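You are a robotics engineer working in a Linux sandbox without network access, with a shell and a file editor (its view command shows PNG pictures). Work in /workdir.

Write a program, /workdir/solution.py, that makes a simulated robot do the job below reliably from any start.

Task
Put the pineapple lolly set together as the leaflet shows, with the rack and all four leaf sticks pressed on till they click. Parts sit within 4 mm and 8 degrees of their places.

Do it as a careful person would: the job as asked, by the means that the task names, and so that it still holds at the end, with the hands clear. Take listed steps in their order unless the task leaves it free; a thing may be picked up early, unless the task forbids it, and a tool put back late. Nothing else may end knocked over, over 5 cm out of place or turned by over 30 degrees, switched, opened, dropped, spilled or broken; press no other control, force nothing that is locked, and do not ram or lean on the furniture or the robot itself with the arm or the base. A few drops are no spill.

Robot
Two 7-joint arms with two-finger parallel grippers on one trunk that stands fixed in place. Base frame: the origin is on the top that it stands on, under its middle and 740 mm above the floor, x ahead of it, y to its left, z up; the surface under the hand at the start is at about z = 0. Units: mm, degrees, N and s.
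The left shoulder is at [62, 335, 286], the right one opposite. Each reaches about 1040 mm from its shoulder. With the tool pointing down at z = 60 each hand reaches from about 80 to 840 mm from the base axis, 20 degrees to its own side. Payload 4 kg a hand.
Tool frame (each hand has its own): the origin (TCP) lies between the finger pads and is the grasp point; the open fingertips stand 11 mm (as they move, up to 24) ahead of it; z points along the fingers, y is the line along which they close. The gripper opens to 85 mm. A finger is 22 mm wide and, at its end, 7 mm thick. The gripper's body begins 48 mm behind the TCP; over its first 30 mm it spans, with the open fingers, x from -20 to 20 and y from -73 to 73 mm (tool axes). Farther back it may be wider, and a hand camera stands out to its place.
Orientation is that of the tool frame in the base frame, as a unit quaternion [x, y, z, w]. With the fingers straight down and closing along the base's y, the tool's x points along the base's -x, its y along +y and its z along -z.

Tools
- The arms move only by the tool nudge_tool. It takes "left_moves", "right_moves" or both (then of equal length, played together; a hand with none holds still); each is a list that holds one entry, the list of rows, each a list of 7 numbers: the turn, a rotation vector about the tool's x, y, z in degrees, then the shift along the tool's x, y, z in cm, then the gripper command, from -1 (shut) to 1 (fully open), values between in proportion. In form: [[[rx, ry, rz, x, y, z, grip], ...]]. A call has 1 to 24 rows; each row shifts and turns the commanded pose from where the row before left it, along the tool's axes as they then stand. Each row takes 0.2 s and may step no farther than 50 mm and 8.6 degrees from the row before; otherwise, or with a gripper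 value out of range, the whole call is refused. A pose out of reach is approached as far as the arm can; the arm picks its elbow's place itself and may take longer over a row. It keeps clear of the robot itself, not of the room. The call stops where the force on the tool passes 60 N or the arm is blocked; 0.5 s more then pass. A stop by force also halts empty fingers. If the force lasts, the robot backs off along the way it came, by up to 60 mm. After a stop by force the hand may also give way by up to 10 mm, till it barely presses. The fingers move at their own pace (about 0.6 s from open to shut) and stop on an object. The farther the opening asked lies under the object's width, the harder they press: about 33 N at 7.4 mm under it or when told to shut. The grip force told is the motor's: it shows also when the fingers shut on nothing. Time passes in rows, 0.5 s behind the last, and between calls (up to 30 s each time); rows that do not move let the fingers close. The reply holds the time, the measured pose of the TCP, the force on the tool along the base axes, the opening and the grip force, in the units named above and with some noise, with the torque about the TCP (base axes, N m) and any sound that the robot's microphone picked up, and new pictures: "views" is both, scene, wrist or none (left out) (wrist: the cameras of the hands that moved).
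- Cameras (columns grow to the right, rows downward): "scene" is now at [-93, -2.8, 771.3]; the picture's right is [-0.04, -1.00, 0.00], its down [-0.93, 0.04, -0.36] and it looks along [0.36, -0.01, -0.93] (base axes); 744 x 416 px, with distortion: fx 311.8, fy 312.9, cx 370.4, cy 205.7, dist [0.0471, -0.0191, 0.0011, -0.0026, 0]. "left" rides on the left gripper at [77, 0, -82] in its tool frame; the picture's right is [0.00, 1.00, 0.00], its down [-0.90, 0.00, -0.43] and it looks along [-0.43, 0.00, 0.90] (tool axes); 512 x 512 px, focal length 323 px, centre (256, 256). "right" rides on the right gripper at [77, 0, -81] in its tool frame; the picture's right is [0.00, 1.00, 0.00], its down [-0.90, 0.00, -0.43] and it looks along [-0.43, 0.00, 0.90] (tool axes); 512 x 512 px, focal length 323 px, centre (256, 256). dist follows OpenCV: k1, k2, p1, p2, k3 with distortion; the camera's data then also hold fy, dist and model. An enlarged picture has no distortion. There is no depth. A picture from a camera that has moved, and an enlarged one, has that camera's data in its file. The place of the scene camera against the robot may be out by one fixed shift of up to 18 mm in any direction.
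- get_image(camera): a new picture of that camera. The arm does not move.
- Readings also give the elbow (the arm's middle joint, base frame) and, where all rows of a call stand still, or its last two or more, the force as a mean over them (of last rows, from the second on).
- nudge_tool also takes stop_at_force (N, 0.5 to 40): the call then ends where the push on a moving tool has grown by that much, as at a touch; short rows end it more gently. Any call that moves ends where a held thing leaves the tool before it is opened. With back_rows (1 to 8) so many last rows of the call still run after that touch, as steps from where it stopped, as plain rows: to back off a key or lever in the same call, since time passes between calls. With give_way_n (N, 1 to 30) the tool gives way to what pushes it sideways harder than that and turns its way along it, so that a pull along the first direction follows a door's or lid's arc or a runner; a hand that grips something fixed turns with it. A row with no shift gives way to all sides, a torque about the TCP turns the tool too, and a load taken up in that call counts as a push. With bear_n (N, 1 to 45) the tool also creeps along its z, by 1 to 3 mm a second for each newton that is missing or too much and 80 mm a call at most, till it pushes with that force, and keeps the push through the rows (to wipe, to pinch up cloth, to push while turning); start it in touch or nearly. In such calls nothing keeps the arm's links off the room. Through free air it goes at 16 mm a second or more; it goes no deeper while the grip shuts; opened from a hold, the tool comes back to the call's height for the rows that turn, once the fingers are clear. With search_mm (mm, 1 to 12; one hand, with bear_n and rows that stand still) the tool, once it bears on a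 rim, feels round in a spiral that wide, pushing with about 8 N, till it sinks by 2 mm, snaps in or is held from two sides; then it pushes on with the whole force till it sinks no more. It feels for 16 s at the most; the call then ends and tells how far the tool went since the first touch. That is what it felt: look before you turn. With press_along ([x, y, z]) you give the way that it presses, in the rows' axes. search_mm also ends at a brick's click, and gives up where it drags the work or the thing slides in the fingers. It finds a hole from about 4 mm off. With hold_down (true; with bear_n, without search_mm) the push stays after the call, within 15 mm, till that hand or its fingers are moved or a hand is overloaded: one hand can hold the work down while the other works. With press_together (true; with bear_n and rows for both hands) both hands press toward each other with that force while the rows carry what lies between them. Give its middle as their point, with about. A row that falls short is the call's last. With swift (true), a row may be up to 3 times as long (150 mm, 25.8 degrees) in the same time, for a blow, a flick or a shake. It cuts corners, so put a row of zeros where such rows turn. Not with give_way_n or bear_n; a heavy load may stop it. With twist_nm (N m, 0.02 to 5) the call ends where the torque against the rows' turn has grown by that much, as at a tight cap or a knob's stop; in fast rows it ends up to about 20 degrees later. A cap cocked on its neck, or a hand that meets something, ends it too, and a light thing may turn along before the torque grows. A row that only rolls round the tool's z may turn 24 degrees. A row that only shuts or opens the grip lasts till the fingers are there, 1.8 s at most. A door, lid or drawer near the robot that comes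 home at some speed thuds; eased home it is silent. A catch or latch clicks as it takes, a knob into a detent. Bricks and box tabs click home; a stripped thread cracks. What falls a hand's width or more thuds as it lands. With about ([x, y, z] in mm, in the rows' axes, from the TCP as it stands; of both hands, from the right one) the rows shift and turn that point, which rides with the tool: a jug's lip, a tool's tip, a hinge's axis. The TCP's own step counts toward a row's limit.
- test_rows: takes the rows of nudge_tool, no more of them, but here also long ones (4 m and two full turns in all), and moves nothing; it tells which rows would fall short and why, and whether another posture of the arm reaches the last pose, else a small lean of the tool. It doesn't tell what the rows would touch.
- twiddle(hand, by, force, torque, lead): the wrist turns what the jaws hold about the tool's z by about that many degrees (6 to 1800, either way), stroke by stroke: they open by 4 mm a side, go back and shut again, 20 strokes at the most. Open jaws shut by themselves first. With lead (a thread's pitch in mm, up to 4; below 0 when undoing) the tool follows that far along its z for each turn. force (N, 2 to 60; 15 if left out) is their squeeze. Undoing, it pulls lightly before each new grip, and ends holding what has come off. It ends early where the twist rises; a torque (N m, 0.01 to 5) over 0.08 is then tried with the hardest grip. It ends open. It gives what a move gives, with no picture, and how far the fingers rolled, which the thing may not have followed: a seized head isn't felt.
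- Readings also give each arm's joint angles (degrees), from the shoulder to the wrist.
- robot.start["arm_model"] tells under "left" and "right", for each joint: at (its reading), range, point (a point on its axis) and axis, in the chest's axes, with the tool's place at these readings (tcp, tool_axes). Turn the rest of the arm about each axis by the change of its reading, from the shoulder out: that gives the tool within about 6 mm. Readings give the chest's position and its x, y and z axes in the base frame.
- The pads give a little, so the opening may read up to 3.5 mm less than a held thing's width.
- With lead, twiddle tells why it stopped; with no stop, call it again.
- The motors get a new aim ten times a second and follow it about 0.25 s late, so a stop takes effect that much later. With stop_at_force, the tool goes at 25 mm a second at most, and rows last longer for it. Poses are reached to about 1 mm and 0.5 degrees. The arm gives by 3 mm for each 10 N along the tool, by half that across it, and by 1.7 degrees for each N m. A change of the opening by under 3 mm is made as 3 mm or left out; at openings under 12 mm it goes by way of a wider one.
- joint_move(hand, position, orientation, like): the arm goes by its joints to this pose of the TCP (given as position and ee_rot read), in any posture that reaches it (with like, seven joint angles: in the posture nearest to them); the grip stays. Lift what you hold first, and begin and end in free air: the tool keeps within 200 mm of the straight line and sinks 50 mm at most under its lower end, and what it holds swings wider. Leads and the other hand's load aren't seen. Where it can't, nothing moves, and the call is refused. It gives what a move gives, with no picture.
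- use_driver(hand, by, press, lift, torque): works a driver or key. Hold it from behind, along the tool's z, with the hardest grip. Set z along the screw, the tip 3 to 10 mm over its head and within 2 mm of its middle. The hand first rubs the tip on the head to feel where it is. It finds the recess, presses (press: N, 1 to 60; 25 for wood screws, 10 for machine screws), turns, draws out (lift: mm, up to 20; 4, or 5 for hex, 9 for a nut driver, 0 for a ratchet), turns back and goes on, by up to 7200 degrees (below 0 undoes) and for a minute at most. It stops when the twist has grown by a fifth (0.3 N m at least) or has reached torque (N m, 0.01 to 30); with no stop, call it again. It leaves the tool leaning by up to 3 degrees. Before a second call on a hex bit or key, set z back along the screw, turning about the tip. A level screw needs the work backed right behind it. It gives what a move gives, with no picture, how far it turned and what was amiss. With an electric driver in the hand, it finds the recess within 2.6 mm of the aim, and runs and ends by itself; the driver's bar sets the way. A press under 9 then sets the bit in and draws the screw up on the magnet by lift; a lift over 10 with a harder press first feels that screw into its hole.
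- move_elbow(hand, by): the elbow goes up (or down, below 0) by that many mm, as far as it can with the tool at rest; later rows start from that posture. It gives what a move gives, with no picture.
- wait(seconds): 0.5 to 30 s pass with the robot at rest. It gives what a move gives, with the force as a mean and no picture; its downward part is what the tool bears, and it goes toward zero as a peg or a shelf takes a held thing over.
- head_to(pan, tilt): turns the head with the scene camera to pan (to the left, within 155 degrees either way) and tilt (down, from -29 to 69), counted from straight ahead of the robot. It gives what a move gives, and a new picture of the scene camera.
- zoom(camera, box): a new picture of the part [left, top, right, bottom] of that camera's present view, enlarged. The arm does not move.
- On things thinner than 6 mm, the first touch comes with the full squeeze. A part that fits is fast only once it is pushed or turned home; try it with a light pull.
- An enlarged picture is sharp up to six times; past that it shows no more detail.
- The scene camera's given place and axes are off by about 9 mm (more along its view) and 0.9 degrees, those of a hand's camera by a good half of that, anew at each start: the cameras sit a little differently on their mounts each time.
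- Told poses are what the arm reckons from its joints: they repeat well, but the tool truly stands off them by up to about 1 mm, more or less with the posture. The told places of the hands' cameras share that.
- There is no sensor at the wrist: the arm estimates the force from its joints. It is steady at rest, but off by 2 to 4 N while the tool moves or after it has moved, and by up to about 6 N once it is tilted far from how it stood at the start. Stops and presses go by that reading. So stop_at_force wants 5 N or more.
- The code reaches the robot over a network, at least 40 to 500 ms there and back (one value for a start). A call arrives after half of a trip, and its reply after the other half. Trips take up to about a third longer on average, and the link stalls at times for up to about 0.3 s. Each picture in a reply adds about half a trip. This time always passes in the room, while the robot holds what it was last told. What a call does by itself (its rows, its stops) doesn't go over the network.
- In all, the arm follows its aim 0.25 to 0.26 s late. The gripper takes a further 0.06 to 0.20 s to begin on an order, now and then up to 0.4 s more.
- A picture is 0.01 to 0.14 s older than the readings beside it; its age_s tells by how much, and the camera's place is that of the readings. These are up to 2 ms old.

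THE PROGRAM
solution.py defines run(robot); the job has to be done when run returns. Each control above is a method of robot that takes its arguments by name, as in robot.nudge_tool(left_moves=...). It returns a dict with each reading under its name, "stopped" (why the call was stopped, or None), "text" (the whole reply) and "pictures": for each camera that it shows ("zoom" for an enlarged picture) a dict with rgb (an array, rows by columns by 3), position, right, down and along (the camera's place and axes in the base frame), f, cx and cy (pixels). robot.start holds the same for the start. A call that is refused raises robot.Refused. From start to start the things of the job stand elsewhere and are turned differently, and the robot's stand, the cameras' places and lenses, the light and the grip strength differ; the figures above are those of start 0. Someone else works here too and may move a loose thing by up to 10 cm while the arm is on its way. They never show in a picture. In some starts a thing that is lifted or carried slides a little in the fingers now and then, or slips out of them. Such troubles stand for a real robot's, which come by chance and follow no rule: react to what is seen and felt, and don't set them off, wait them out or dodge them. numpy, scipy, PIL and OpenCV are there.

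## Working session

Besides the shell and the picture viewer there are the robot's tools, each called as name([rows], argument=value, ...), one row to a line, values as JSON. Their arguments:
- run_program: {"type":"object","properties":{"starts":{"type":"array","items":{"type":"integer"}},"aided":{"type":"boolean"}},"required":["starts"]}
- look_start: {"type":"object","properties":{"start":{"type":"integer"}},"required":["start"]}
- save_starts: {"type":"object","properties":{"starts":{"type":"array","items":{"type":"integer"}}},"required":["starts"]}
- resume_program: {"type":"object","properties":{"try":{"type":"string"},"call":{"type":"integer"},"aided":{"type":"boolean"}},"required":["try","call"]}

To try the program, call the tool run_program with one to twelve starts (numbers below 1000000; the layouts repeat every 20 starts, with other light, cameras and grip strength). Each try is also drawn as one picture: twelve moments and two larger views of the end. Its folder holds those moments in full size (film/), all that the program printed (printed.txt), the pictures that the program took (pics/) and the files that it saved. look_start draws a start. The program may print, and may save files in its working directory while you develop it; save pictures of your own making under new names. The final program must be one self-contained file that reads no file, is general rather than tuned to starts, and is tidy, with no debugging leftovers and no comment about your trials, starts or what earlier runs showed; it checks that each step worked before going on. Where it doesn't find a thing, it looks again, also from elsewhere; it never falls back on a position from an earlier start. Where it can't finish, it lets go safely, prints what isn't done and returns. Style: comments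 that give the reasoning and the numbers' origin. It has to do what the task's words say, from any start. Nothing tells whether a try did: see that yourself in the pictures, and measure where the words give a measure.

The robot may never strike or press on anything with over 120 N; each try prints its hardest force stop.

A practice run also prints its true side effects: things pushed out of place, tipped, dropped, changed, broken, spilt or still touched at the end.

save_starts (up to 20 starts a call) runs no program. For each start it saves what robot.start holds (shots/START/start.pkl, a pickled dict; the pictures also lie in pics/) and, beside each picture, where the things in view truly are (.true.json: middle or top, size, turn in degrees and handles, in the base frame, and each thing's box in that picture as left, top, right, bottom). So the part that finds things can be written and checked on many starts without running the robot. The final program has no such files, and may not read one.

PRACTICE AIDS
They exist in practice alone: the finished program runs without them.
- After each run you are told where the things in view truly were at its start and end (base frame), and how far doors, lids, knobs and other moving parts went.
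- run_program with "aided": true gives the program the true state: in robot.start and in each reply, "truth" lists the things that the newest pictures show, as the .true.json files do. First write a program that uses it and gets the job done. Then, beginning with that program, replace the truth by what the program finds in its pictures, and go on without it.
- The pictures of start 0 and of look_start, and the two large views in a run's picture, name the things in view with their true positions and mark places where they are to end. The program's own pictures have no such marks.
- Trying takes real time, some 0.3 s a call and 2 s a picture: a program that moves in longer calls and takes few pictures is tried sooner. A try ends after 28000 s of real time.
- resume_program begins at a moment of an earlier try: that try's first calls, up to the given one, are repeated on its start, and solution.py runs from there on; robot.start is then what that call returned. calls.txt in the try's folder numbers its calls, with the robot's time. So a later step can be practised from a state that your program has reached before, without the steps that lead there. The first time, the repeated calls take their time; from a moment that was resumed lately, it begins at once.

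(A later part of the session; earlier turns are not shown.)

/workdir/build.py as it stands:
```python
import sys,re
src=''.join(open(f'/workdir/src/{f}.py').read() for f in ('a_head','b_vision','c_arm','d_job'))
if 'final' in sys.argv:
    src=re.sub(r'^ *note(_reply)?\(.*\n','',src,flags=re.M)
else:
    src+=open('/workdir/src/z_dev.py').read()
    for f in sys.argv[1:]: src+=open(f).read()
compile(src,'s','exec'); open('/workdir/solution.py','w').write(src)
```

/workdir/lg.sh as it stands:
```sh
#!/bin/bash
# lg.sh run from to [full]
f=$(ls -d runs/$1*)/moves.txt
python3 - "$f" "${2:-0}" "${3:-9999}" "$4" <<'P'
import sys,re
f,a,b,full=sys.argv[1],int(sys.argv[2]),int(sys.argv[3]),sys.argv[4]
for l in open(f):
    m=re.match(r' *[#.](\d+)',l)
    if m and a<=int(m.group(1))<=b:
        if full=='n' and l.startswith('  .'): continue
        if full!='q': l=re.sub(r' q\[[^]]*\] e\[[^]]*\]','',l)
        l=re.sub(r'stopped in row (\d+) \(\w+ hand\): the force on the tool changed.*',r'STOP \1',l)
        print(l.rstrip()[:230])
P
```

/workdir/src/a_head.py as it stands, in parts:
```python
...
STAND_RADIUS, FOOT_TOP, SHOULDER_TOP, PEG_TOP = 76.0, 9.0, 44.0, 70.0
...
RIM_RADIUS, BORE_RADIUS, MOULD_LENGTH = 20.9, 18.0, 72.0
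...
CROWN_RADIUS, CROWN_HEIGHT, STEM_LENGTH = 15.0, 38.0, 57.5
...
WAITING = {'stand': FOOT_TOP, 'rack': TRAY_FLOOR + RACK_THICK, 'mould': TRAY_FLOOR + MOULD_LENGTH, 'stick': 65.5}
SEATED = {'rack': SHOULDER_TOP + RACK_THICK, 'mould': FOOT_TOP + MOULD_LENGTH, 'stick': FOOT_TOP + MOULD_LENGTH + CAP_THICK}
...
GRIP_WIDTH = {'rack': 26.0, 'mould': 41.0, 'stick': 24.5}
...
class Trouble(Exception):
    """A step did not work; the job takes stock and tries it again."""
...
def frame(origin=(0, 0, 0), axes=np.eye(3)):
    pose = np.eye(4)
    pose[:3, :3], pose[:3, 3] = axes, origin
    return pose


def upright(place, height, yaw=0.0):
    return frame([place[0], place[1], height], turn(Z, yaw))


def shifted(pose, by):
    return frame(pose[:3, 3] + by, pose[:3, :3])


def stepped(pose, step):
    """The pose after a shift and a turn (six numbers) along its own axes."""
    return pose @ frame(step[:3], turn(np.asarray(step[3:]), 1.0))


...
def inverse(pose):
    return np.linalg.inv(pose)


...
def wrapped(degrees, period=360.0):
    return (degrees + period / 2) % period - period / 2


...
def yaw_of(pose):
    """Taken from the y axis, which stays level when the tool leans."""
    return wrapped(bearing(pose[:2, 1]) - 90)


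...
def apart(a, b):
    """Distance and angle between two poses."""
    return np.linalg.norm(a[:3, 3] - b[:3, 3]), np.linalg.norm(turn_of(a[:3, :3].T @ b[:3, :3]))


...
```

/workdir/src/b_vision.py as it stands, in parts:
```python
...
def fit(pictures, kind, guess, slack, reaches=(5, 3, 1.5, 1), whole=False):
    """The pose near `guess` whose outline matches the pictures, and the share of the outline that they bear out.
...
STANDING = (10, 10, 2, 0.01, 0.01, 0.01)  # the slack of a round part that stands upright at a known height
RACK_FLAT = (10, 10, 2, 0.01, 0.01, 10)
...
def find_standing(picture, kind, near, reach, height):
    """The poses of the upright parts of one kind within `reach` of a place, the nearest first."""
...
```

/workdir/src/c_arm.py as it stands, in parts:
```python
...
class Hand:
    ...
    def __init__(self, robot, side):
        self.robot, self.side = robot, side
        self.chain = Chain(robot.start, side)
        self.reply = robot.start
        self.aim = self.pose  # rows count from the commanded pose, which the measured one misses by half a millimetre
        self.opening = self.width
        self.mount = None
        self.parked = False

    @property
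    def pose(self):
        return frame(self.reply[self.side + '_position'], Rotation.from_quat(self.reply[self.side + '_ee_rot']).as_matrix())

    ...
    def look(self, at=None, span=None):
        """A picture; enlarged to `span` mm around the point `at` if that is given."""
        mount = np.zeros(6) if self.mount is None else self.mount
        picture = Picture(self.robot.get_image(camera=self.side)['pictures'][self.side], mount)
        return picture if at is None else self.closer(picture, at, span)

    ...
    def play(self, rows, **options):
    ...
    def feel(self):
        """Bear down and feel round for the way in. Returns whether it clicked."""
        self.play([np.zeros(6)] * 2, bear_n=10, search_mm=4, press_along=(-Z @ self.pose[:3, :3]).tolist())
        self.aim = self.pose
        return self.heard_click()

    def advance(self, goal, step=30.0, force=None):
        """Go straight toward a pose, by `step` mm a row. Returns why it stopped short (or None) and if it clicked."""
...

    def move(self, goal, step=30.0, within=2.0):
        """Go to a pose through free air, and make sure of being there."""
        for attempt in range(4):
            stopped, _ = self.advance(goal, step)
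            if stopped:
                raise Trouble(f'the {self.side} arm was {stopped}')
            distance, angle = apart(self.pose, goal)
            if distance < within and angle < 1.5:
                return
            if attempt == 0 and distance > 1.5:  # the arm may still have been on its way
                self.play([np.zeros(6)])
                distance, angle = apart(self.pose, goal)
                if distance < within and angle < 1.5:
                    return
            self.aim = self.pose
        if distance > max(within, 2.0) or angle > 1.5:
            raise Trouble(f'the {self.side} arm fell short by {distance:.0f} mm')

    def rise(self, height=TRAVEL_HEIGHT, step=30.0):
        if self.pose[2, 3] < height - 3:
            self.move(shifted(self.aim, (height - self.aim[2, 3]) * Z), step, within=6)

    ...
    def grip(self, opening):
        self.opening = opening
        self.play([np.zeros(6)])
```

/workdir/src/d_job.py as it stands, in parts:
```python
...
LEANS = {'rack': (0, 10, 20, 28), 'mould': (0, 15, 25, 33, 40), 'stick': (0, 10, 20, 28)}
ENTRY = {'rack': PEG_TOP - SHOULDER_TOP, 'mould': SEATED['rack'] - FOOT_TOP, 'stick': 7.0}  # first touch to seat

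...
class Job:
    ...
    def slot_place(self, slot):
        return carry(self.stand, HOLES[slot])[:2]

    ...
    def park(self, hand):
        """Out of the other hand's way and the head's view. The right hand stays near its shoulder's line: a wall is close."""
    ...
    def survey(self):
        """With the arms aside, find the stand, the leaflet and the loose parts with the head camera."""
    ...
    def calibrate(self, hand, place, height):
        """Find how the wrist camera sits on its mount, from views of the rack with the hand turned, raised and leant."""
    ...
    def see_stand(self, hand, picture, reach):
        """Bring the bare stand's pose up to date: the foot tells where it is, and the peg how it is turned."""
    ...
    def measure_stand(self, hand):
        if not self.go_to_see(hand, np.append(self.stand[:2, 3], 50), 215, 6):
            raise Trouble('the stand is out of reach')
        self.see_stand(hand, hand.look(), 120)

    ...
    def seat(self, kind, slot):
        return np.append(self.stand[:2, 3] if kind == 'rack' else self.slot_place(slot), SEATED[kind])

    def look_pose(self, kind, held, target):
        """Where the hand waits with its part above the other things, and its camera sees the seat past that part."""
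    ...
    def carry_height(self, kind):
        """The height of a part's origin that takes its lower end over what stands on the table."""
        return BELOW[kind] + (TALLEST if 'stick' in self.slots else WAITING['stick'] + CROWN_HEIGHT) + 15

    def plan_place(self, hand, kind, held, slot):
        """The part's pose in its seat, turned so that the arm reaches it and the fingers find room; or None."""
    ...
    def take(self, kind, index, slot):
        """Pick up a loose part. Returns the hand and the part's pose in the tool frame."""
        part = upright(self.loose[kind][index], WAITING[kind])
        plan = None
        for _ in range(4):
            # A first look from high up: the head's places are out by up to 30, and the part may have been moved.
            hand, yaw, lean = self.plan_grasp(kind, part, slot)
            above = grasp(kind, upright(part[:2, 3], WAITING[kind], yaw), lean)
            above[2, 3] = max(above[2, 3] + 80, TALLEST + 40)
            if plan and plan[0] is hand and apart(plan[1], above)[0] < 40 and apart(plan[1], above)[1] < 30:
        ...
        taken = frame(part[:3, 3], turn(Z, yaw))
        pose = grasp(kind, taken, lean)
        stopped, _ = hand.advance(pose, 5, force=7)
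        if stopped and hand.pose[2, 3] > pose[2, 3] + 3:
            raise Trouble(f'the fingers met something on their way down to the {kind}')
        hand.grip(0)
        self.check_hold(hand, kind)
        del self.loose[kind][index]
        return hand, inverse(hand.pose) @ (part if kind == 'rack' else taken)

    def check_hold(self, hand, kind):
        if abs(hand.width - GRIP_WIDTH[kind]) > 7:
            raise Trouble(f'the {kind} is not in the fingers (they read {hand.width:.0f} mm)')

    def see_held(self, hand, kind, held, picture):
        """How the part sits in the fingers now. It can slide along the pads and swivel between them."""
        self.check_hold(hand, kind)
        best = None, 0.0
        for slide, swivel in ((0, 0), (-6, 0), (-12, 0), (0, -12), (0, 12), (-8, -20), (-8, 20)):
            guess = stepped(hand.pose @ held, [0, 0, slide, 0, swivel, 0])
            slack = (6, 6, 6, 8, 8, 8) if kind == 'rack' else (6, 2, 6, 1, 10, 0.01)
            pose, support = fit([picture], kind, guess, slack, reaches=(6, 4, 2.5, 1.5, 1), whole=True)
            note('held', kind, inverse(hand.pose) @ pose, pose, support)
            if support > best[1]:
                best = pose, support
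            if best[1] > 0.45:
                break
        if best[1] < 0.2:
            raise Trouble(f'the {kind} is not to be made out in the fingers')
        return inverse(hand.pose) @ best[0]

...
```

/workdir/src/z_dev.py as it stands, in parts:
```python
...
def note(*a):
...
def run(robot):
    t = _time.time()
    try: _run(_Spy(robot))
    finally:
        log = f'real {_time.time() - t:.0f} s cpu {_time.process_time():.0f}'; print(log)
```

```bash
cd /workdir && python3 - <<'E'
s=open('src/d_job.py').read()
i=s.index('    def see_held')
s=s[:i]+'''    def see_held(self, hand, picture):
        """How the part sits in the fingers now. It can slide along the pads and swivel between them."""
        kind, best = hand.kind, (0.0, None)
        self.check_hold(hand, kind)
        for slide, swivel in ((0, 0), (-6, 0), (-12, 0), (0, -12), (0, 12), (-8, -20), (-8, 20)):
            guess = stepped(hand.pose @ hand.held, [0, 0, slide, 0, swivel, 0])
            slack = (6, 6, 6, 8, 8, 8) if kind == 'rack' else (4, 1.5, 6, 1, 6, 0.01)
            pose, support = fit([picture], kind, guess, slack, reaches=(6, 4, 2.5, 1.5, 1), whole=True)
            note('held', kind, inverse(hand.pose @ hand.held) @ pose, pose, support)
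            if support > best[0] + 0.03:
                best = support, pose
            if best[0] > 0.45:
                break
        if best[0] < 0.2:
            raise Trouble(f'the {kind} is not to be made out in the fingers')
        hand.held = inverse(hand.pose) @ best[1]

    # ---- putting it in

    def see_set(self, picture, reach=110):
        """Bring the stand's pose up to date from the rack on it."""
        pose, support = fit([picture], 'rack', shifted(self.stand, (SEATED['rack'] - FOOT_TOP) * Z), RACK_FLAT)
        note('set', pose, support)
        if support < 0.5 or apart(upright(pose[:2, 3], FOOT_TOP), self.stand)[0] > 4:
            pose = (find_standing(picture, 'rack', self.stand[:2, 3], reach, SEATED['rack']) or [pose if support > 0.2 else None])[0]
        if pose is None:
            raise Trouble('the set is not where it was')
        self.stand = upright(pose[:2, 3], FOOT_TOP, yaw_of(self.stand) + wrapped(yaw_of(pose) - yaw_of(self.stand), 90))

    def see_seat(self, hand, slot, picture, target):
        """The part's pose in its seat, brought up to date from this picture."""
        if hand.kind == 'rack':
            self.see_stand(hand, picture, 110)
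            return upright(self.stand[:2, 3], SEATED['rack'], yaw_of(target) + wrapped(yaw_of(self.stand) - yaw_of(target), 90))
        self.see_set(picture)
        place = self.slot_place(slot)
        if hand.kind == 'stick':  # the mould has a millimetre of play in its hole
            mould, support = fit([picture], 'mould', upright(place, SEATED['mould']), STANDING, reaches=(3, 1.5, 1))
            note('standing', 'mould', mould, support)
            if support < 0.25:
                raise Trouble('the mould for the stick is not open to view')
            place = mould[:2, 3]
        return frame(np.append(place, SEATED[hand.kind]), target[:3, :3])

    def line_up(self, hand, slot):
        """Bring the held part just over its seat. Returns the part's pose once it is home."""
        kind = hand.kind
        hand.move(shifted(hand.aim, max(self.carry_height(kind) - (hand.pose @ hand.held)[2, 3], 0) * Z), step=20)
        target = self.plan_place(hand, kind, hand.held, slot)
        if target is None:
            raise Trouble(f'the {hand.side} hand does not reach the seat of the {kind}')
        self.park(self.other(hand))
        hand.move(self.look_pose(kind, hand.held, target))
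        picture = hand.look()
        self.see_held(hand, picture)
        target = self.see_seat(hand, slot, picture, target)
        hand.move(shifted(target, (self.carry_height(kind) - target[2, 3]) * Z) @ inverse(hand.held))
        for _ in range(4):
            hand.move(shifted(target, HOVER[kind] * Z) @ inverse(hand.held), step=20)
            picture = hand.look()
            self.see_held(hand, picture)
            if kind == 'rack':  # the peg is hidden now, but the foot shows through the holes
                foot, support = fit([picture], 'stand', self.stand, STANDING, reaches=(3, 1.5, 1))
                note('seat', foot, support)
                if support < 0.12:
                    raise Trouble('the stand is not where it was')
                target[:2, 3] = foot[:2, 3]
            else:
                target = self.see_seat(hand, slot, picture, target)
            distance, angle = apart(hand.pose @ hand.held, shifted(target, HOVER[kind] * Z))
            note('hover', distance, angle)
            if distance > 12 and np.linalg.norm((hand.pose @ hand.held - target)[:2, 3]) > 12:
                break
            if distance < 3 and angle < 3:
                return target
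        raise Trouble(f'the {kind} does not stay in line with its seat')

    def put(self, hand, slot):
        kind, target = hand.kind, self.line_up(hand, slot)
        home = target @ inverse(hand.held)
        short = lambda: hand.pose[2, 3] - home[2, 3]
        stopped, clicked = hand.advance(shifted(home, 6 * Z), 4, force=6)
        self.check_hold(hand, kind)
        if kind == 'mould':
            if not stopped:
                hand.advance(shifted(home, -10 * Z), 1.5, force=5)
            note('left', short())
            if short() > 15:
                raise Trouble('the mould did not go down into its hole')
        else:
            if not stopped:
                _, clicked = hand.advance(shifted(home, -12 * Z), 1, force=10)
            if not clicked:
                self.check_hold(hand, kind)
                clicked = hand.feel()
            for force in (16, 24, 34):
                if clicked or short() > 12:
                    break
                self.check_hold(hand, kind)
                _, clicked = hand.advance(shifted(hand.aim, -20 * Z), 1, force=force)
            note('left', short(), clicked)
            if not clicked:
                raise Trouble(f'the {kind} did not click')
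        self.let_go(hand)
        if kind == 'rack':
            self.rack_on = True
        else:
            self.slots[slot] = kind
        hand.rise()

    def let_go(self, hand):
        hand.grip(GRIP_WIDTH[hand.kind] + 13)
        hand.kind = None

    # ---- the whole

    def next_part(self):
        """The kind and the slot that come next in the leaflet, which works from one side to the other; or None."""
        if not self.rack_on:
            return 'rack', None
        for kind, before in (('mould', None), ('stick', 'mould')):
            free = [slot for slot in range(4) if self.slots[slot] == before]
            if free:
                return kind, max(free, key=lambda slot: self.slot_place(slot)[1])
        return None

    def step(self, kind, slot):
        left, right = self.hands['left'], self.hands['right']
        for hand in self.hands.values():
            if hand.kind:
                return self.put(hand, slot)
        if not self.loose[kind]:
            raise Trouble(f'no loose {kind} is in sight')
        if left.mount is None:
            rough = self.loose['rack'][0]
            self.loose['rack'][0] = self.calibrate(left, rough, WAITING['rack'])[:2, 3]
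            self.head_shift[:2] = self.loose['rack'][0] - rough
            self.leaflet, self.stand = shifted(self.leaflet, self.head_shift), shifted(self.stand, self.head_shift)
            self.holders = [place + self.head_shift[:2] for place in self.holders]
            for other in ('mould', 'stick'):
                self.loose[other] = [place + self.head_shift[:2] for place in self.loose[other]]
        if kind == 'rack':
            self.measure_stand(left)
        elif right.mount is None:
            self.calibrate(right, self.stand[:2, 3], SEATED['rack'])
        places = self.loose[kind]
        self.put(self.take(kind, max(range(len(places)), key=lambda i: places[i][1]), slot), slot)

    def recover(self):
        for hand in self.hands.values():
            hand.play([np.zeros(6)])
            hand.aim = hand.pose
            if hand.kind and abs(hand.width - GRIP_WIDTH[hand.kind]) > 7:
                note('done', 'DROPPED')
                hand.look()
                raise SystemExit
            if not hand.kind:
                hand.grip(max(hand.width + 10, 40))
            hand.rise()
        self.survey()

    def run(self):
        self.survey()
        troubles = 0
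        while self.next_part() and troubles < 4:
            try:
                self.step(*self.next_part())
            except Trouble as trouble:
                note('trouble', trouble)
                troubles += 1
                self.recover()
        for hand in self.hands.values():
            self.park(hand)
        note('done', self.rack_on, self.slots)


def run(robot):
    Job(robot).run()
'''
s=s.replace("""        return hand, inverse(hand.pose) @ (part if kind == 'rack' else taken)""","""        hand.kind, hand.held = kind, inverse(hand.pose) @ (part if kind == 'rack' else taken)
        return hand""").replace("Returns the hand and the part's pose in the tool frame.","Returns the hand that has it.")
s=s.replace("""ENTRY = {'rack': PEG_TOP - SHOULDER_TOP, 'mould': SEATED['rack'] - FOOT_TOP, 'stick': 7.0}  # first touch to seat""",
"""HOVER = {'rack': PEG_TOP - SHOULDER_TOP + 9, 'mould': MOULD_LENGTH + 9, 'stick': STEM_LENGTH + 7}  # over its seat, still clear""")
open('src/d_job.py','w').write(s)
s=open('src/c_arm.py').read()
s=s.replace("""        self.parked = False

    @property
    def pose""","""        self.parked = False
        self.kind = self.held = None  # what it holds, and that part's pose in the tool frame

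    @property
    def pose""")
i,j=s.index('    def move('),s.index('    def rise')
s=s[:i]+'''    def move(self, goal, step=30.0, within=3.0):
        """Go to a pose through free air, and make sure of being there."""
        for _ in range(3):
            stopped, _ = self.advance(goal, step)
            if stopped:
                raise Trouble(f'the {self.side} arm was {stopped}')
            distance, angle = apart(self.pose, goal)
            if distance < within and angle < 2:
                return
            self.play([np.zeros(6)])  # the arm may still have been on its way
            self.aim = self.pose
        raise Trouble(f'the {self.side} arm fell short by {distance:.0f} mm')

'''+s[j:]
open('src/c_arm.py','w').write(s)
s=open('src/z_dev.py').read()
s=s.replace("    finally:","    except SystemExit: pass\n    finally:")
open('src/z_dev.py','w').write(s)
E
python3 build.py
```

```text
(no output)
```

run_program(starts=[9,0,1,2], aided=true)

```text
start 9: the program ran to its end; ended at 328 s after 193 calls; force stops 0; side effects: none; picture: runs/017_start9/film.png
truly, at the start (base frame, mm): lolly stand middle [274.0, 7.0, 35.0], turned -94.0 degrees; lolly mould middle [178.0, 267.0, 40.0], turned -92.0 degrees; lolly mould middle [174.0, 177.0, 40.0], turned -92.0 degrees; lolly mould middle [180.0, -177.0, 40.0], turned -90.0 degrees; lolly mould middle [179.0, -267.0, 40.0], turned -90.0 degrees; lolly rack middle [308.0, 217.0, 16.0], turned -77.0 degrees; leaf stick middle [360.0, -163.0, 56.0], turned -90.0 degrees; leaf stick middle [359.0, -283.0, 56.0], turned -90.0 degrees; leaf stick middle [282.0, -163.0, 56.0], turned -90.0 degrees; leaf stick middle [281.0, -283.0, 56.0], turned -90.0 degrees; leaflet middle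 [536.0, -10.0, 133.0], turned -89.0 degrees; baking tray middle [270.0, -222.0, 29.0], turned -90.0 degrees
truly, at the end (base frame, mm): lolly stand middle [275.0, 6.0, 35.0], turned -94.0 degrees; lolly mould middle [246.0, 42.0, 45.0], turned -120.0 degrees; lolly mould middle [310.0, 36.0, 45.0], turned -72.0 degrees; lolly mould middle [239.0, -23.0, 45.0], turned -65.0 degrees; lolly mould middle [303.0, -29.0, 46.0], turned -94.0 degrees; lolly rack middle [275.0, 6.0, 56.0], turned -94.0 degrees; leaf stick middle [310.0, 36.0, 73.0], turned -65.0 degrees; leaf stick middle [306.0, -29.0, 74.0], turned -47.0 degrees; leaf stick middle [246.0, 42.0, 73.0], turned -63.0 degrees; leaf stick middle [239.0, -23.0, 73.0], turned -41.0 degrees; baking tray middle [269.0, -223.0, 29.0], turned -90.0 degrees; baking tray middle [266.0, 218.0, 6.0], turned -92.0 degrees; leaflet middle [536.0, -10.0, 133.0], turned -89.0 degrees
#193 done True [stick stick stick stick]
real 141 s cpu 5

start 0: the program ran to its end; ended at 330 s after 190 calls; force stops 0; side effects: none; picture: runs/017_start0/film.png
truly, at the start (base frame, mm): lolly stand middle [277.0, -1.0, 35.0], turned -91.0 degrees; lolly mould middle [180.0, 255.0, 40.0], turned -90.0 degrees; lolly mould middle [179.0, 165.0, 40.0], turned -90.0 degrees; lolly mould middle [179.0, -170.0, 40.0], turned -91.0 degrees; lolly mould middle [178.0, -260.0, 40.0], turned -91.0 degrees; lolly rack middle [312.0, 209.0, 16.0], turned -75.0 degrees; leaf stick middle [359.0, -157.0, 56.0], turned -91.0 degrees; leaf stick middle [357.0, -277.0, 56.0], turned -91.0 degrees; leaf stick middle [281.0, -156.0, 56.0], turned -91.0 degrees; leaf stick middle [279.0, -276.0, 56.0], turned -91.0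 degrees; leaflet middle [525.0, -105.0, 133.0], turned -91.0 degrees; baking tray middle [270.0, 209.0, 6.0], turned -90.0 degrees; baking tray middle [268.0, -216.0, 29.0], turned -91.0 degrees
truly, at the end (base frame, mm): lolly stand middle [277.0, -1.0, 35.0], turned -92.0 degrees; lolly mould middle [246.0, 33.0, 45.0], turned -115.0 degrees; lolly mould middle [309.0, 31.0, 45.0], turned -71.0 degrees; lolly mould middle [244.0, -32.0, 45.0], turned -72.0 degrees; lolly mould middle [308.0, -34.0, 45.0], turned -104.0 degrees; lolly rack middle [277.0, -1.0, 56.0], turned -92.0 degrees; leaf stick middle [309.0, 31.0, 73.0], turned -65.0 degrees; leaf stick middle [308.0, -34.0, 73.0], turned -42.0 degrees; leaf stick middle [246.0, 33.0, 73.0], turned -67.0 degrees; leaf stick middle [244.0, -32.0, 73.0], turned -55.0 degrees; baking tray middle [268.0, -216.0, 29.0], turned -91.0 degrees; baking tray middle [270.0, 209.0, 6.0], turned -90.0 degrees; leaflet middle [525.0, -105.0, 133.0], turned -91.0 degrees
#190 done True [stick stick stick stick]
real 139 s cpu 5

start 1: the program ran to its end; ended at 319 s after 193 calls; force stops 0; side effects: none; picture: runs/017_start1/film.png
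truly, at the start (base frame, mm): lolly stand middle [288.0, -19.0, 35.0], turned -177.0 degrees; lolly mould middle [173.0, 255.0, 40.0], turned -88.0 degrees; lolly mould middle [177.0, 165.0, 40.0], turned -88.0 degrees; lolly mould middle [180.0, -180.0, 40.0], turned -89.0 degrees; lolly mould middle [182.0, -270.0, 40.0], turned -89.0 degrees; lolly rack middle [307.0, 215.0, 16.0], turned -73.0 degrees; leaf stick middle [360.0, -162.0, 56.0], turned -89.0 degrees; leaf stick middle [362.0, -282.0, 56.0], turned -89.0 degrees; leaf stick middle [282.0, -164.0, 56.0], turned -89.0 degrees; leaf stick middle [284.0, -283.0, 56.0], turned -89.0 degrees; leaflet middle [543.0, 4.0, 133.0], turned -91.0 degrees; baking tray middle [265.0, 213.0, 6.0], turned -88.0 degrees
truly, at the end (base frame, mm): lolly stand middle [289.0, -19.0, 35.0], turned -178.0 degrees; lolly mould middle [321.0, 15.0, 45.0], turned -74.0 degrees; lolly mould middle [257.0, 12.0, 45.0], turned -88.0 degrees; lolly mould middle [322.0, -50.0, 45.0], turned -114.0 degrees; lolly mould middle [257.0, -52.0, 45.0], turned -35.0 degrees; lolly rack middle [289.0, -19.0, 56.0], turned -88.0 degrees; leaf stick middle [321.0, 15.0, 73.0], turned -67.0 degrees; leaf stick middle [322.0, -50.0, 73.0], turned -51.0 degrees; leaf stick middle [257.0, 12.0, 73.0], turned -64.0 degrees; leaf stick middle [257.0, -52.0, 73.0], turned -46.0 degrees; baking tray middle [271.0, -224.0, 29.0], turned -89.0 degrees; baking tray middle [265.0, 213.0, 6.0], turned -88.0 degrees
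#193 done True [stick stick stick stick]
real 138 s cpu 5

start 2: the program ran to its end; ended at 298 s after 185 calls; force stops 0; side effects: none; picture: runs/017_start2/film.png
truly, at the start (base frame, mm): lolly stand middle [255.0, 34.0, 35.0], turned -20.0 degrees; lolly mould middle [233.0, 300.0, 40.0], turned -90.0 degrees; lolly mould middle [233.0, 210.0, 40.0], turned -90.0 degrees; lolly mould middle [224.0, -159.0, 40.0], turned -87.0 degrees; lolly mould middle [228.0, -249.0, 40.0], turned -87.0 degrees; lolly rack middle [365.0, 255.0, 16.0], turned -75.0 degrees; leaf stick middle [404.0, -136.0, 56.0], turned -87.0 degrees; leaf stick middle [409.0, -256.0, 56.0], turned -87.0 degrees; leaf stick middle [326.0, -139.0, 56.0], turned -87.0 degrees; leaf stick middle [331.0, -259.0, 56.0], turned -87.0 degrees; leaflet middle [579.0, 27.0, 133.0], turned -88.0 degrees; baking tray middle [316.0, -200.0, 29.0], turned -87.0 degrees; baking tray middle [323.0, 255.0, 6.0], turned -90.0 degrees
truly, at the end (base frame, mm): lolly stand middle [255.0, 34.0, 35.0], turned -20.0 degrees; lolly mould middle [236.0, 76.0, 45.0], turned -134.0 degrees; lolly mould middle [296.0, 55.0, 45.0], turned -104.0 degrees; lolly mould middle [215.0, 15.0, 45.0], turned -70.0 degrees; lolly mould middle [276.0, -7.0, 45.0], turned -104.0 degrees; lolly rack middle [255.0, 34.0, 56.0], turned -110.0 degrees; leaf stick middle [236.0, 76.0, 73.0], turned -52.0 degrees; leaf stick middle [215.0, 15.0, 73.0], turned -26.0 degrees; leaf stick middle [296.0, 55.0, 73.0], turned -64.0 degrees; leaf stick middle [276.0, -7.0, 73.0], turned -47.0 degrees; baking tray middle [317.0, -199.0, 29.0], turned -88.0 degrees; baking tray middle [323.0, 255.0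, 6.0], turned -90.0 degrees
#185 done True [stick stick stick stick]
real 123 s cpu 4
```

```bash
cd /workdir && ./lg.sh 017_start9 108 200 | grep -v "standing stick" | cut -c1-175
```

```text
  .108 r t187.2 [177.6, -268.1, 107.7] y-17 F[0.0, -0.6, 1.8] w60.8
#109 standing mould <[ 177.42 -268.53   76.05] y-0.0 t0.0> 1.00 ERR [-1.6 -1.5  0.1] true yaw 0.0 tilt 0
  .110 r t189.5 [177.1, -268.2, 80.9] y-17 F[-0.3, -1.3, 2.7] w60.4
  .111 r t190.8 [177.2, -268.1, 81.0] y-17 F[-0.4, -1.4, 2.5] w40.7
  .112 r t192.8 [177.7, -268.2, 195.3] y-17 F[-1.0, -1.1, -0.7] w40.7
  .113 r t195.9 [374.4, -40.7, 195.9] y-24 F[-0.8, -1.6, 1.2] w40.7
#114 held mould <[-0.25 -1.45  0.6 ] y0.0 t0.7> <[373.75 -42.38 191.56] y-24.0 t0.6> 0.65 ERR [-2.6 -1.4  0.6] true yaw -8.0 tilt 0
#114 set <[272.93   5.64  48.86] y85.0 t0.0> 0.75
  .115 r t197.6 [302.6, -27.8, 194.9] y-24 F[0.1, -1.0, 0.6] w40.7
  .116 r t198.7 [302.5, -27.5, 166.0] y-24 F[-0.4, -0.3, 2.0] w40.7
#117 held mould <[ 0.14 -0.03  0.49] y-0.0 t0.3> <[301.99 -29.27 162.14] y-24.2 t0.2> 0.66 ERR [-2.1 -1.2  0.1] true yaw -8.0 tilt 1
#117 set <[273.11   5.06  49.39] y85.0 t0.0> 0.45
#117 standing rack <[273.12   5.06  49.39] y-5.0 t0.0> 0.45 ERR [-0.9 -0.9  0.4] true yaw -5.0 tilt 0
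#117 hover 1.15 0.26
  .118 r t203.6 [304.0, -27.9, 91.2] y-24 F[-0.1, -0.9, 1.9] w40.7
  .119 r t205.8 [303.9, -27.7, 86.0] y-24 F[-0.3, -1.1, 2.2] w40.7 STOP 7
#119 left 1.15
  .120 r t207.1 [303.9, -27.7, 85.9] y-24 F[-0.1, -0.9, 1.6] w54.0
  .121 r t208.8 [303.7, -27.5, 200.2] y-24 F[-0.8, -1.1, -0.2] w54.0
  .122 r t210.9 [286.9, -166.4, 172.9] y-9 F[-0.4, 0.6, 0.3] w54.0
  .124 r t212.5 [280.7, -163.3, 135.1] y-8 F[-1.8, -1.4, 1.6] w47.9
  .126 r t215.4 [281.1, -163.7, 92.6] y-8 F[0.1, -0.1, 1.0] w47.9
  .127 r t216.8 [281.1, -163.7, 92.8] y-8 F[0.2, -0.1, 0.9] w24.7
  .128 r t218.7 [280.5, -163.9, 203.9] y-8 F[-0.1, 0.7, -0.5] w24.7
  .129 r t221.2 [259.8, 46.3, 202.6] y18 F[0.2, -0.9, -1.3] w24.7
#130 held stick <[-0.67 -1.33  0.02] y-0.0 t1.5> <[259.52  44.49 175.16] y18.1 t1.6> 0.58 ERR [-0.8 -1.6 -1.3] true yaw 26.0 tilt 0
#130 set <[273.32   4.73  49.01] y85.3 t0.0> 0.59
#130 standing mould <[244.39  40.28  82.04] y-0.0 t0.0> 0.89 ERR [-1.6 -1.7  1. ] true yaw -30.0 tilt 0
  .131 r t222.5 [244.3, 42.1, 203.1] y19 F[1.6, 0.2, -0.8] w24.7
  .132 r t223.6 [244.0, 42.3, 175.1] y18 F[0.5, 0.1, 0.8] w24.7
#133 held stick <[ 0.48  0.37 -1.41] y0.0 t3.0> <[244.83  41.06 146.25] y18.3 t3.0> 0.46 ERR [-1.7 -2.2 -2.2] true yaw 27.0 tilt 2
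#133 set <[273.37   4.83  48.99] y85.2 t0.0> 0.58
#133 standing mould <[244.33  40.25  81.84] y-0.0 t0.0> 0.62 ERR [-1.7 -1.7  0.8] true yaw -30.0 tilt 0
#133 hover 1.99 2.96
  .134 r t227.7 [241.8, 41.3, 118.2] y18 F[0.7, 0.7, 0.8] w24.7
  .135 r t231.0 [241.6, 41.7, 111.0] y18 F[-0.8, -0.4, 2.9] w24.7 STOP 13
  .136 r t233.5 [242.5, 41.2, 109.9] y18 F[-0.8, -0.5, 1.7] w24.7 the right tool went since the first touch: [0.4, -0.5, -0.7] heard: snap stopped in row 2 (right hand): it sa
#136 left -2.40 True
  .137 r t234.8 [242.5, 41.2, 109.8] y18 F[-0.3, -0.2, 0.2] w37.6
  .138 r t236.3 [242.0, 41.5, 200.5] y18 F[0.7, 0.0, -1.1] w37.2
  .139 r t238.6 [369.3, -167.1, 173.3] y-17 F[0.1, -0.3, 0.0] w37.2
  .141 r t240.1 [358.0, -164.9, 134.6] y-16 F[1.1, 0.0, 1.9] w48.3
  .143 r t243.0 [358.6, -165.2, 92.0] y-16 F[-0.4, 0.4, 1.6] w48.3
  .144 r t244.8 [358.6, -165.1, 92.5] y-16 F[-0.7, -0.1, 0.8] w24.3
  .145 r t247.0 [358.5, -165.2, 225.0] y-16 F[-0.1, -0.6, -0.3] w24.3
  .146 r t249.1 [319.5, 37.3, 224.7] y11 F[-0.7, -0.4, 1.2] w23.9
#147 held stick <[-0.93 -1.53  0.41] y-0.0 t1.2> <[318.92  35.81 197.97] y10.5 t1.1> 0.56 ERR [-1.2 -2.  -0.5] true yaw 25.0 tilt 1
#147 set <[273.41   5.25  48.87] y84.9 t0.0> 0.64
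#147 standing mould <[309.62  34.62  80.55] y0.0 t0.0> 0.98 ERR [-0.4 -1.4 -0.4] true yaw 18.0 tilt 0
  .148 r t250.4 [309.8, 36.7, 224.8] y11 F[0.9, 1.0, 0.2] w23.9
  .149 r t251.8 [310.0, 36.6, 174.7] y10 F[-0.7, -0.1, 1.4] w23.9
#150 held stick <[ 0.34 -0.08  0.08] y-0.0 t0.4> <[309.95  34.74 148.07] y10.4 t0.1> 0.52 ERR [-1.  -2.3 -0.4] true yaw 24.0 tilt 1
#150 set <[273.49   5.12  48.74] y85.4 t0.0> 0.55
#150 standing mould <[309.37  34.36  81.4 ] y-0.0 t0.0> 0.60 ERR [-0.6 -1.6  0.4] true yaw 18.0 tilt 0
#150 hover 0.70 0.17
  .151 r t255.9 [309.1, 36.4, 116.0] y10 F[0.1, -1.1, 2.0] w23.9
  .152 r t259.4 [309.4, 37.0, 109.4] y11 F[-1.0, -0.5, 3.0] w23.9 heard: snap STOP 13
#152 left -0.73 True
  .153 r t260.5 [309.6, 35.8, 109.7] y11 F[-0.2, 0.6, 1.2] w37.2
  .154 r t262.1 [309.0, 36.7, 200.2] y11 F[0.3, -1.0, -0.1] w37.2
  .155 r t264.7 [288.4, -289.0, 172.4] y-34 F[0.7, -0.2, -0.3] w37.2
  .157 r t266.4 [278.7, -284.0, 135.2] y-33 F[1.2, -0.9, 0.9] w47.9
  .159 r t269.4 [278.6, -284.2, 92.4] y-33 F[0.4, 0.3, 1.9] w47.9
  .160 r t271.0 [278.7, -284.1, 92.5] y-33 F[0.5, 0.3, 1.9] w24.7
  .161 r t273.1 [279.0, -284.1, 225.9] y-33 F[0.0, -0.1, -1.5] w24.7
  .162 r t275.8 [249.4, -21.0, 225.0] y14 F[-0.4, -1.2, -0.4] w24.7
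#163 held stick <[-1.16 -1.06  0.21] y-0.0 t1.8> <[249.53 -22.29 198.17] y14.6 t1.9> 0.44 ERR [-0.8 -2.2 -0.3] true yaw -43.0 tilt 1
#163 held stick <[-1.07 -1.12 -0.02] y-0.0 t1.8> <[249.63 -22.32 197.94] y14.6 t1.9> 0.49 ERR [-0.7 -2.2 -0.6] true yaw -43.0 tilt 1
#163 set <[273.95   5.03  49.32] y85.1 t0.0> 0.59
#163 standing mould <[239.38 -24.1   82.08] y-0.0 t0.0> 0.90 ERR [-1.6 -1.1  1.1] true yaw 22.0 tilt 0
  .164 r t277.1 [238.3, -22.5, 224.8] y14 F[-0.1, 1.1, -0.1] w24.7
  .165 r t278.5 [238.4, -22.4, 174.9] y14 F[0.2, -0.5, 1.1] w24.7
#166 held stick <[-1.22  0.14  4.83] y0.0 t10.2> <[238.22 -24.23 152.71] y14.5 t10.1> 0.52 ERR [-0.  -1.7  3.4] true yaw -43.0 tilt 1
#166 set <[274.05   4.68  49.09] y85.0 t0.0> 0.47
#166 standing rack <[274.04   4.68  49.09] y-4.9 t0.0> 0.47 ERR [-1.  -1.3  0.1] true yaw -4.0 tilt 0
#166 standing mould <[239.41 -24.46  81.5 ] y-0.0 t0.0> 0.62 ERR [-1.6 -1.5  0.5] true yaw 22.0 tilt 0
#166 hover 4.86 10.13
  .167 r t280.1 [243.6, -21.4, 170.2] y14 F[0.0, -1.7, -0.4] w24.7
#168 held stick <[-0.25  0.57 -1.47] y0.0 t1.7> <[239.34 -23.74 146.98] y14.5 t1.5> 0.51 ERR [ 0.1 -1.8  2.5] true yaw -43.0 tilt 9
#168 set <[273.77   4.63  49.28] y85.0 t0.0> 0.44
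#168 standing rack <[273.77   4.63  49.28] y-5.0 t0.0> 0.44 ERR [-1.2 -1.4  0.3] true yaw -4.0 tilt 0
#168 standing mould <[239.08 -24.4   82.27] y-0.0 t0.0> 0.38 ERR [-1.9 -1.4  1.3] true yaw 22.0 tilt 0
#168 hover 1.24 1.53
  .169 r t284.3 [242.5, -22.9, 113.0] y14 F[-0.8, 0.7, 1.3] w24.7
  .170 r t286.6 [243.6, -21.8, 111.5] y14 F[-0.8, 0.1, 3.0] w24.7 STOP 8
  .171 r t290.8 [244.7, -20.9, 110.1] y14 F[0.1, 0.7, 2.2] w24.7 the right tool went since the first touch: [1.5, 1.4, -0.8] heard: snap stopped in row 2 (right hand): it sank
#171 left 3.26 True
  .172 r t291.9 [244.7, -20.9, 110.0] y14 F[-0.1, 0.8, 0.8] w37.6
  .173 r t293.2 [244.2, -21.1, 200.5] y15 F[0.4, 0.3, -0.2] w37.6
  .174 r t295.5 [369.0, -289.8, 173.3] y-37 F[0.3, 1.0, -0.4] w37.6
  .176 r t297.0 [357.4, -284.9, 135.5] y-36 F[0.8, 0.1, 1.8] w48.6
  .178 r t299.9 [356.2, -285.2, 92.5] y-36 F[-0.9, -1.5, 1.2] w48.6
  .179 r t301.3 [357.7, -285.0, 92.7] y-36 F[-0.6, -1.7, 0.1] w24.7
  .180 r t303.6 [357.1, -285.2, 226.0] y-36 F[-0.2, 0.7, -0.9] w24.7
  .181 r t306.1 [313.9, -29.0, 225.2] y6 F[0.4, -1.7, 0.2] w24.7
#182 held stick <[-0.65 -0.7   0.21] y-0.0 t1.1> <[313.13 -30.63 198.15] y5.8 t1.2> 0.53 ERR [-1.1 -1.6 -0.4] true yaw 42.0 tilt 1
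#182 set <[273.68   5.44  49.03] y85.3 t0.0> 0.67
#182 standing mould <[304.66 -29.62  80.54] y0.0 t0.0> 0.99 ERR [-1.3 -1.6 -0.5] true yaw -8.0 tilt 0
  .183 r t307.4 [305.3, -27.7, 224.8] y6 F[2.2, -0.5, -0.1] w24.7
  .184 r t308.8 [304.5, -27.3, 175.6] y6 F[-0.2, -0.5, 1.5] w24.7
#185 held stick <[-0.74  0.09  3.1 ] y-0.0 t9.6> <[303.48 -29.06 151.65] y5.8 t9.5> 0.54 ERR [ 0.2 -1.9  2.3] true yaw 42.0 tilt 1
#185 set <[273.5    5.35  49.17] y85.3 t0.0> 0.58
#185 standing mould <[304.36 -29.75  81.05] y-0.0 t0.0> 0.61 ERR [-1.6 -1.8  0. ] true yaw -8.0 tilt 0
#185 hover 3.82 9.48
  .186 r t310.3 [309.8, -27.0, 172.4] y6 F[-0.4, -0.4, 0.0] w24.7
#187 held stick <[-0.2   0.21 -0.39] y-0.0 t0.6> <[304.62 -28.85 148.58] y5.7 t0.5> 0.53 ERR [ 0.7 -1.8  2.1] true yaw 41.0 tilt 9
#187 set <[273.63   5.29  49.23] y85.3 t0.0> 0.53
#187 standing mould <[304.36 -29.79  81.73] y-0.0 t0.0> 0.39 ERR [-1.6 -1.8  0.7] true yaw -8.0 tilt 0
#187 hover 1.13 0.54
  .188 r t314.5 [309.3, -28.5, 114.0] y6 F[-0.1, -0.2, 2.0] w24.7
  .189 r t317.0 [310.4, -27.2, 112.3] y6 F[-0.7, -0.4, 3.5] w24.7 STOP 9
  .190 r t322.7 [312.3, -28.9, 110.4] y6 F[0.1, 0.3, 2.1] w24.7 the right tool went since the first touch: [2.0, -1.6, -1.7] heard: snap stopped in row 2 (right hand): it sank
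#190 left 3.13 True
  .191 r t323.8 [312.3, -29.1, 110.3] y6 F[0.1, 0.2, 0.9] w37.6
  .192 r t325.2 [312.1, -28.9, 199.7] y6 F[0.2, -0.4, -1.4] w37.6
  .193 r t327.8 [360.0, -374.6, 260.1] y-53 F[0.8, 0.3, 0.1] w37.6
#193 done True [stick stick stick stick]
```

```bash
cd /workdir && cat > summ.py <<'E'
import sys,re,glob,numpy as np
for d in sorted(glob.glob(f'runs/{sys.argv[1]}*'),key=lambda s:int(s.split('start')[1])):
    out=[]; feels=0
    for l in open(d+'/moves.txt'):
        m=re.match(r'#(\d+) held (\w+) <\[([^]]*)\] y(\S+) t(\S+)>.*> (\S+)(.*)',l)
        if m:
            v=np.array(m.group(3).split(),float)
            if np.linalg.norm(v)>2.6 or float(m.group(5))>3.5 or abs(float(m.group(4)))>2: out.append(f"#{m.group(1)} {m.group(2)} d{v} y{m.group(4)} t{m.group(5)} s{m.group(6)}{m.group(7).replace('true ','')}")
        if re.match(r'#\d+ (trouble|done|END)',l): out.append(l.strip()[:200])
        if 'first touch' in l: feels+=1
        elif 'stopped' in l and 'force on the tool changed' not in l or ('heard' in l and 'snap' not in l): out.append(re.sub(r' q\[.* w',' w',l.strip())[:200])
    print(d,'feels',feels); print('\n'.join('   '+o for o in out))
E
python3 summ.py 017
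```

```text
runs/017_start0 feels 2
   #132 stick d[ 0.2  -0.11 -2.11] y-0.0 t5.0 s0.47 ERR [-0.5  1.8 -1.8] yaw 24.0 tilt 1
   #134 stick d[ 1.56  0.41 -2.73] y0.0 t2.6 s0.37 ERR [ 0.3  2.3 -5.4] yaw 24.0 tilt 6
   #134 stick d[ 1.51  0.46 -3.55] y-0.0 t5.5 s0.35 ERR [-0.3  2.2 -6.1] yaw 24.0 tilt 6
   #164 stick d[ 1.94  0.69 -5.94] y-0.0 t7.4 s0.33 ERR [ 1.1  1.5 -7.1] yaw 35.0 tilt 0
   #164 stick d[-0.97  0.85  5.3 ] y0.0 t11.7 s0.37 ERR [1.6 1.7 4.3] yaw 35.0 tilt 0
   #164 stick d[ 0.94  0.69 -4.04] y-0.0 t8.7 s0.34 ERR [-0.1  1.2 -5.2] yaw 35.0 tilt 0
   #164 stick d[ 1.51  0.52 -2.82] y-0.1 t1.1 s0.41 ERR [ 1.8  1.3 -4.1] yaw 35.0 tilt 0
   #164 stick d[ 1.15  0.69 -4.52] y-0.1 t8.7 s0.34 ERR [ 0.1  1.2 -5.7] yaw 35.0 tilt 0
   #183 stick d[ 0.21 -0.67  3.64] y-0.0 t9.6 s0.51 ERR [2.6 2.2 1.8] yaw 39.0 tilt 2
   #190 done True [stick stick stick stick]
runs/017_start1 feels 3
   #128 stick d[ 0.47  0.46 -2.66] y-0.0 t7.4 s0.46 ERR [ 0.8  0.8 -3.7] yaw 24.0 tilt 1
   #131 stick d[  5.39   0.38 -17.33] y0.0 t22.6 s0.16 ERR [  1.8   1.9 -19.6] yaw 24.0 tilt 7
   #145 stick d[-0.87 -0.12 -4.13] y0.0 t2.3 s0.21 ERR [ 0.8  0.6 -5.2] yaw 25.0 tilt 0
   #145 stick d[-0.61 -0.33 -4.43] y0.0 t2.2 s0.21 ERR [ 1.1  0.5 -5.5] yaw 25.0 tilt 0
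   #145 stick d[ 0.57  0.04 -4.32] y-0.1 t10.0 s0.29 ERR [ 0.   0.7 -5.3] yaw 25.0 tilt 0
   #145 stick d[-1.15 -0.07 -3.46] y0.0 t2.3 s0.21 ERR [ 0.6  0.6 -4.5] yaw 25.0 tilt 0
   #145 stick d[-0.23  0.25 -0.9 ] y-0.1 t7.0 s0.37 ERR [-0.3  0.7 -1.9] yaw 25.0 tilt 0
   #145 stick d[ 1.04  0.08 -5.14] y0.1 t9.3 s0.27 ERR [ 0.6  0.9 -6.1] yaw 25.0 tilt 0
   #145 stick d[ 0.35 -0.18 -6.91] y-0.2 t16.6 s0.21 ERR [-1.3  0.  -7.6] yaw 25.0 tilt 0
   #148 stick d[ 0.76 -0.28 -3.54] y-0.0 t3.2 s0.29 ERR [ 0.8  0.8 -4.8] yaw 24.0 tilt 7
   #148 stick d[-0.23 -0.11  0.49] y0.0 t4.7 s0.41 ERR [ 1.2  1.1 -0.8] yaw 24.0 tilt 7
   #148 stick d[ 0.06 -0.09 -0.28] y0.0 t3.7 s0.42 ERR [ 1.3  1.1 -1.5] yaw 24.0 tilt 7
   #148 stick d[ 1.02 -0.38 -5.28] y-0.0 t7.2 s0.25 ERR [ 0.4  0.6 -6.5] yaw 24.0 tilt 7
   #167 stick d[-0.91 -0.2   2.7 ] y0.0 t6.0 s0.55 ERR [2.  0.7 1.2] yaw 39.0 tilt 1
   #183 stick d[  5.33  -0.96 -13.32] y0.0 t0.8 s0.30 ERR [  6.1   0.8 -14. ] yaw 43.0 tilt 0
   #183 stick d[ 2.12 -0.04 -6.49] y0.0 t7.0 s0.29 ERR [ 1.5  0.7 -7.1] yaw 43.0 tilt 0
   #183 stick d[0.1  0.12 1.94] y0.0 t6.8 s0.36 ERR [2.  1.  1.3] yaw 43.0 tilt 0
   #183 stick d[ 1.37 -0.06 -5.07] y0.1 t8.1 s0.30 ERR [ 0.6  0.5 -5.7] yaw 43.0 tilt 0
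   #183 stick d[ 2.58 -0.07 -7.38] y-0.0 t6.1 s0.30 ERR [ 2.1  0.7 -8. ] yaw 43.0 tilt 0
   #183 stick d[  1.98  -1.1  -16.81] y-0.2 t26.2 s0.21 ERR [ -1.7  -0.9 -16.4] yaw 43.0 tilt 0
   #186 stick d[-0.38  0.03  2.28] y-0.0 t3.8 s0.56 ERR [1.9 1.  2.2] yaw 44.0 tilt 1
   #193 done True [stick stick stick stick]
runs/017_start2 feels 0
   #164 stick d[  4.2    0.5  -14.81] y-0.0 t16.2 s0.26 ERR [  1.7   1.7 -15. ] yaw -26.0 tilt 1
   #164 stick d[  3.56   0.45 -13.78] y0.0 t16.9 s0.27 ERR [  1.    1.4 -14. ] yaw -26.0 tilt 1
   #180 stick d[ 2.79 -0.6  -7.02] y0.0 t6.4 s0.25 ERR [ 2.1  0.8 -7.8] yaw 43.0 tilt 1
   #180 stick d[  5.08  -0.5  -17.17] y-0.0 t18.5 s0.25 ERR [  2.1   1.  -17.4] yaw 43.0 tilt 1
   #185 done True [stick stick stick stick]
runs/017_start9 feels 3
   #166 stick d[-1.22  0.14  4.83] y0.0 t10.2 s0.52 ERR [-0.  -1.7  3.4] yaw -43.0 tilt 1
   #185 stick d[-0.74  0.09  3.1 ] y-0.0 t9.6 s0.54 ERR [ 0.2 -1.9  2.3] yaw 42.0 tilt 1
   #193 done True [stick stick stick stick]
```

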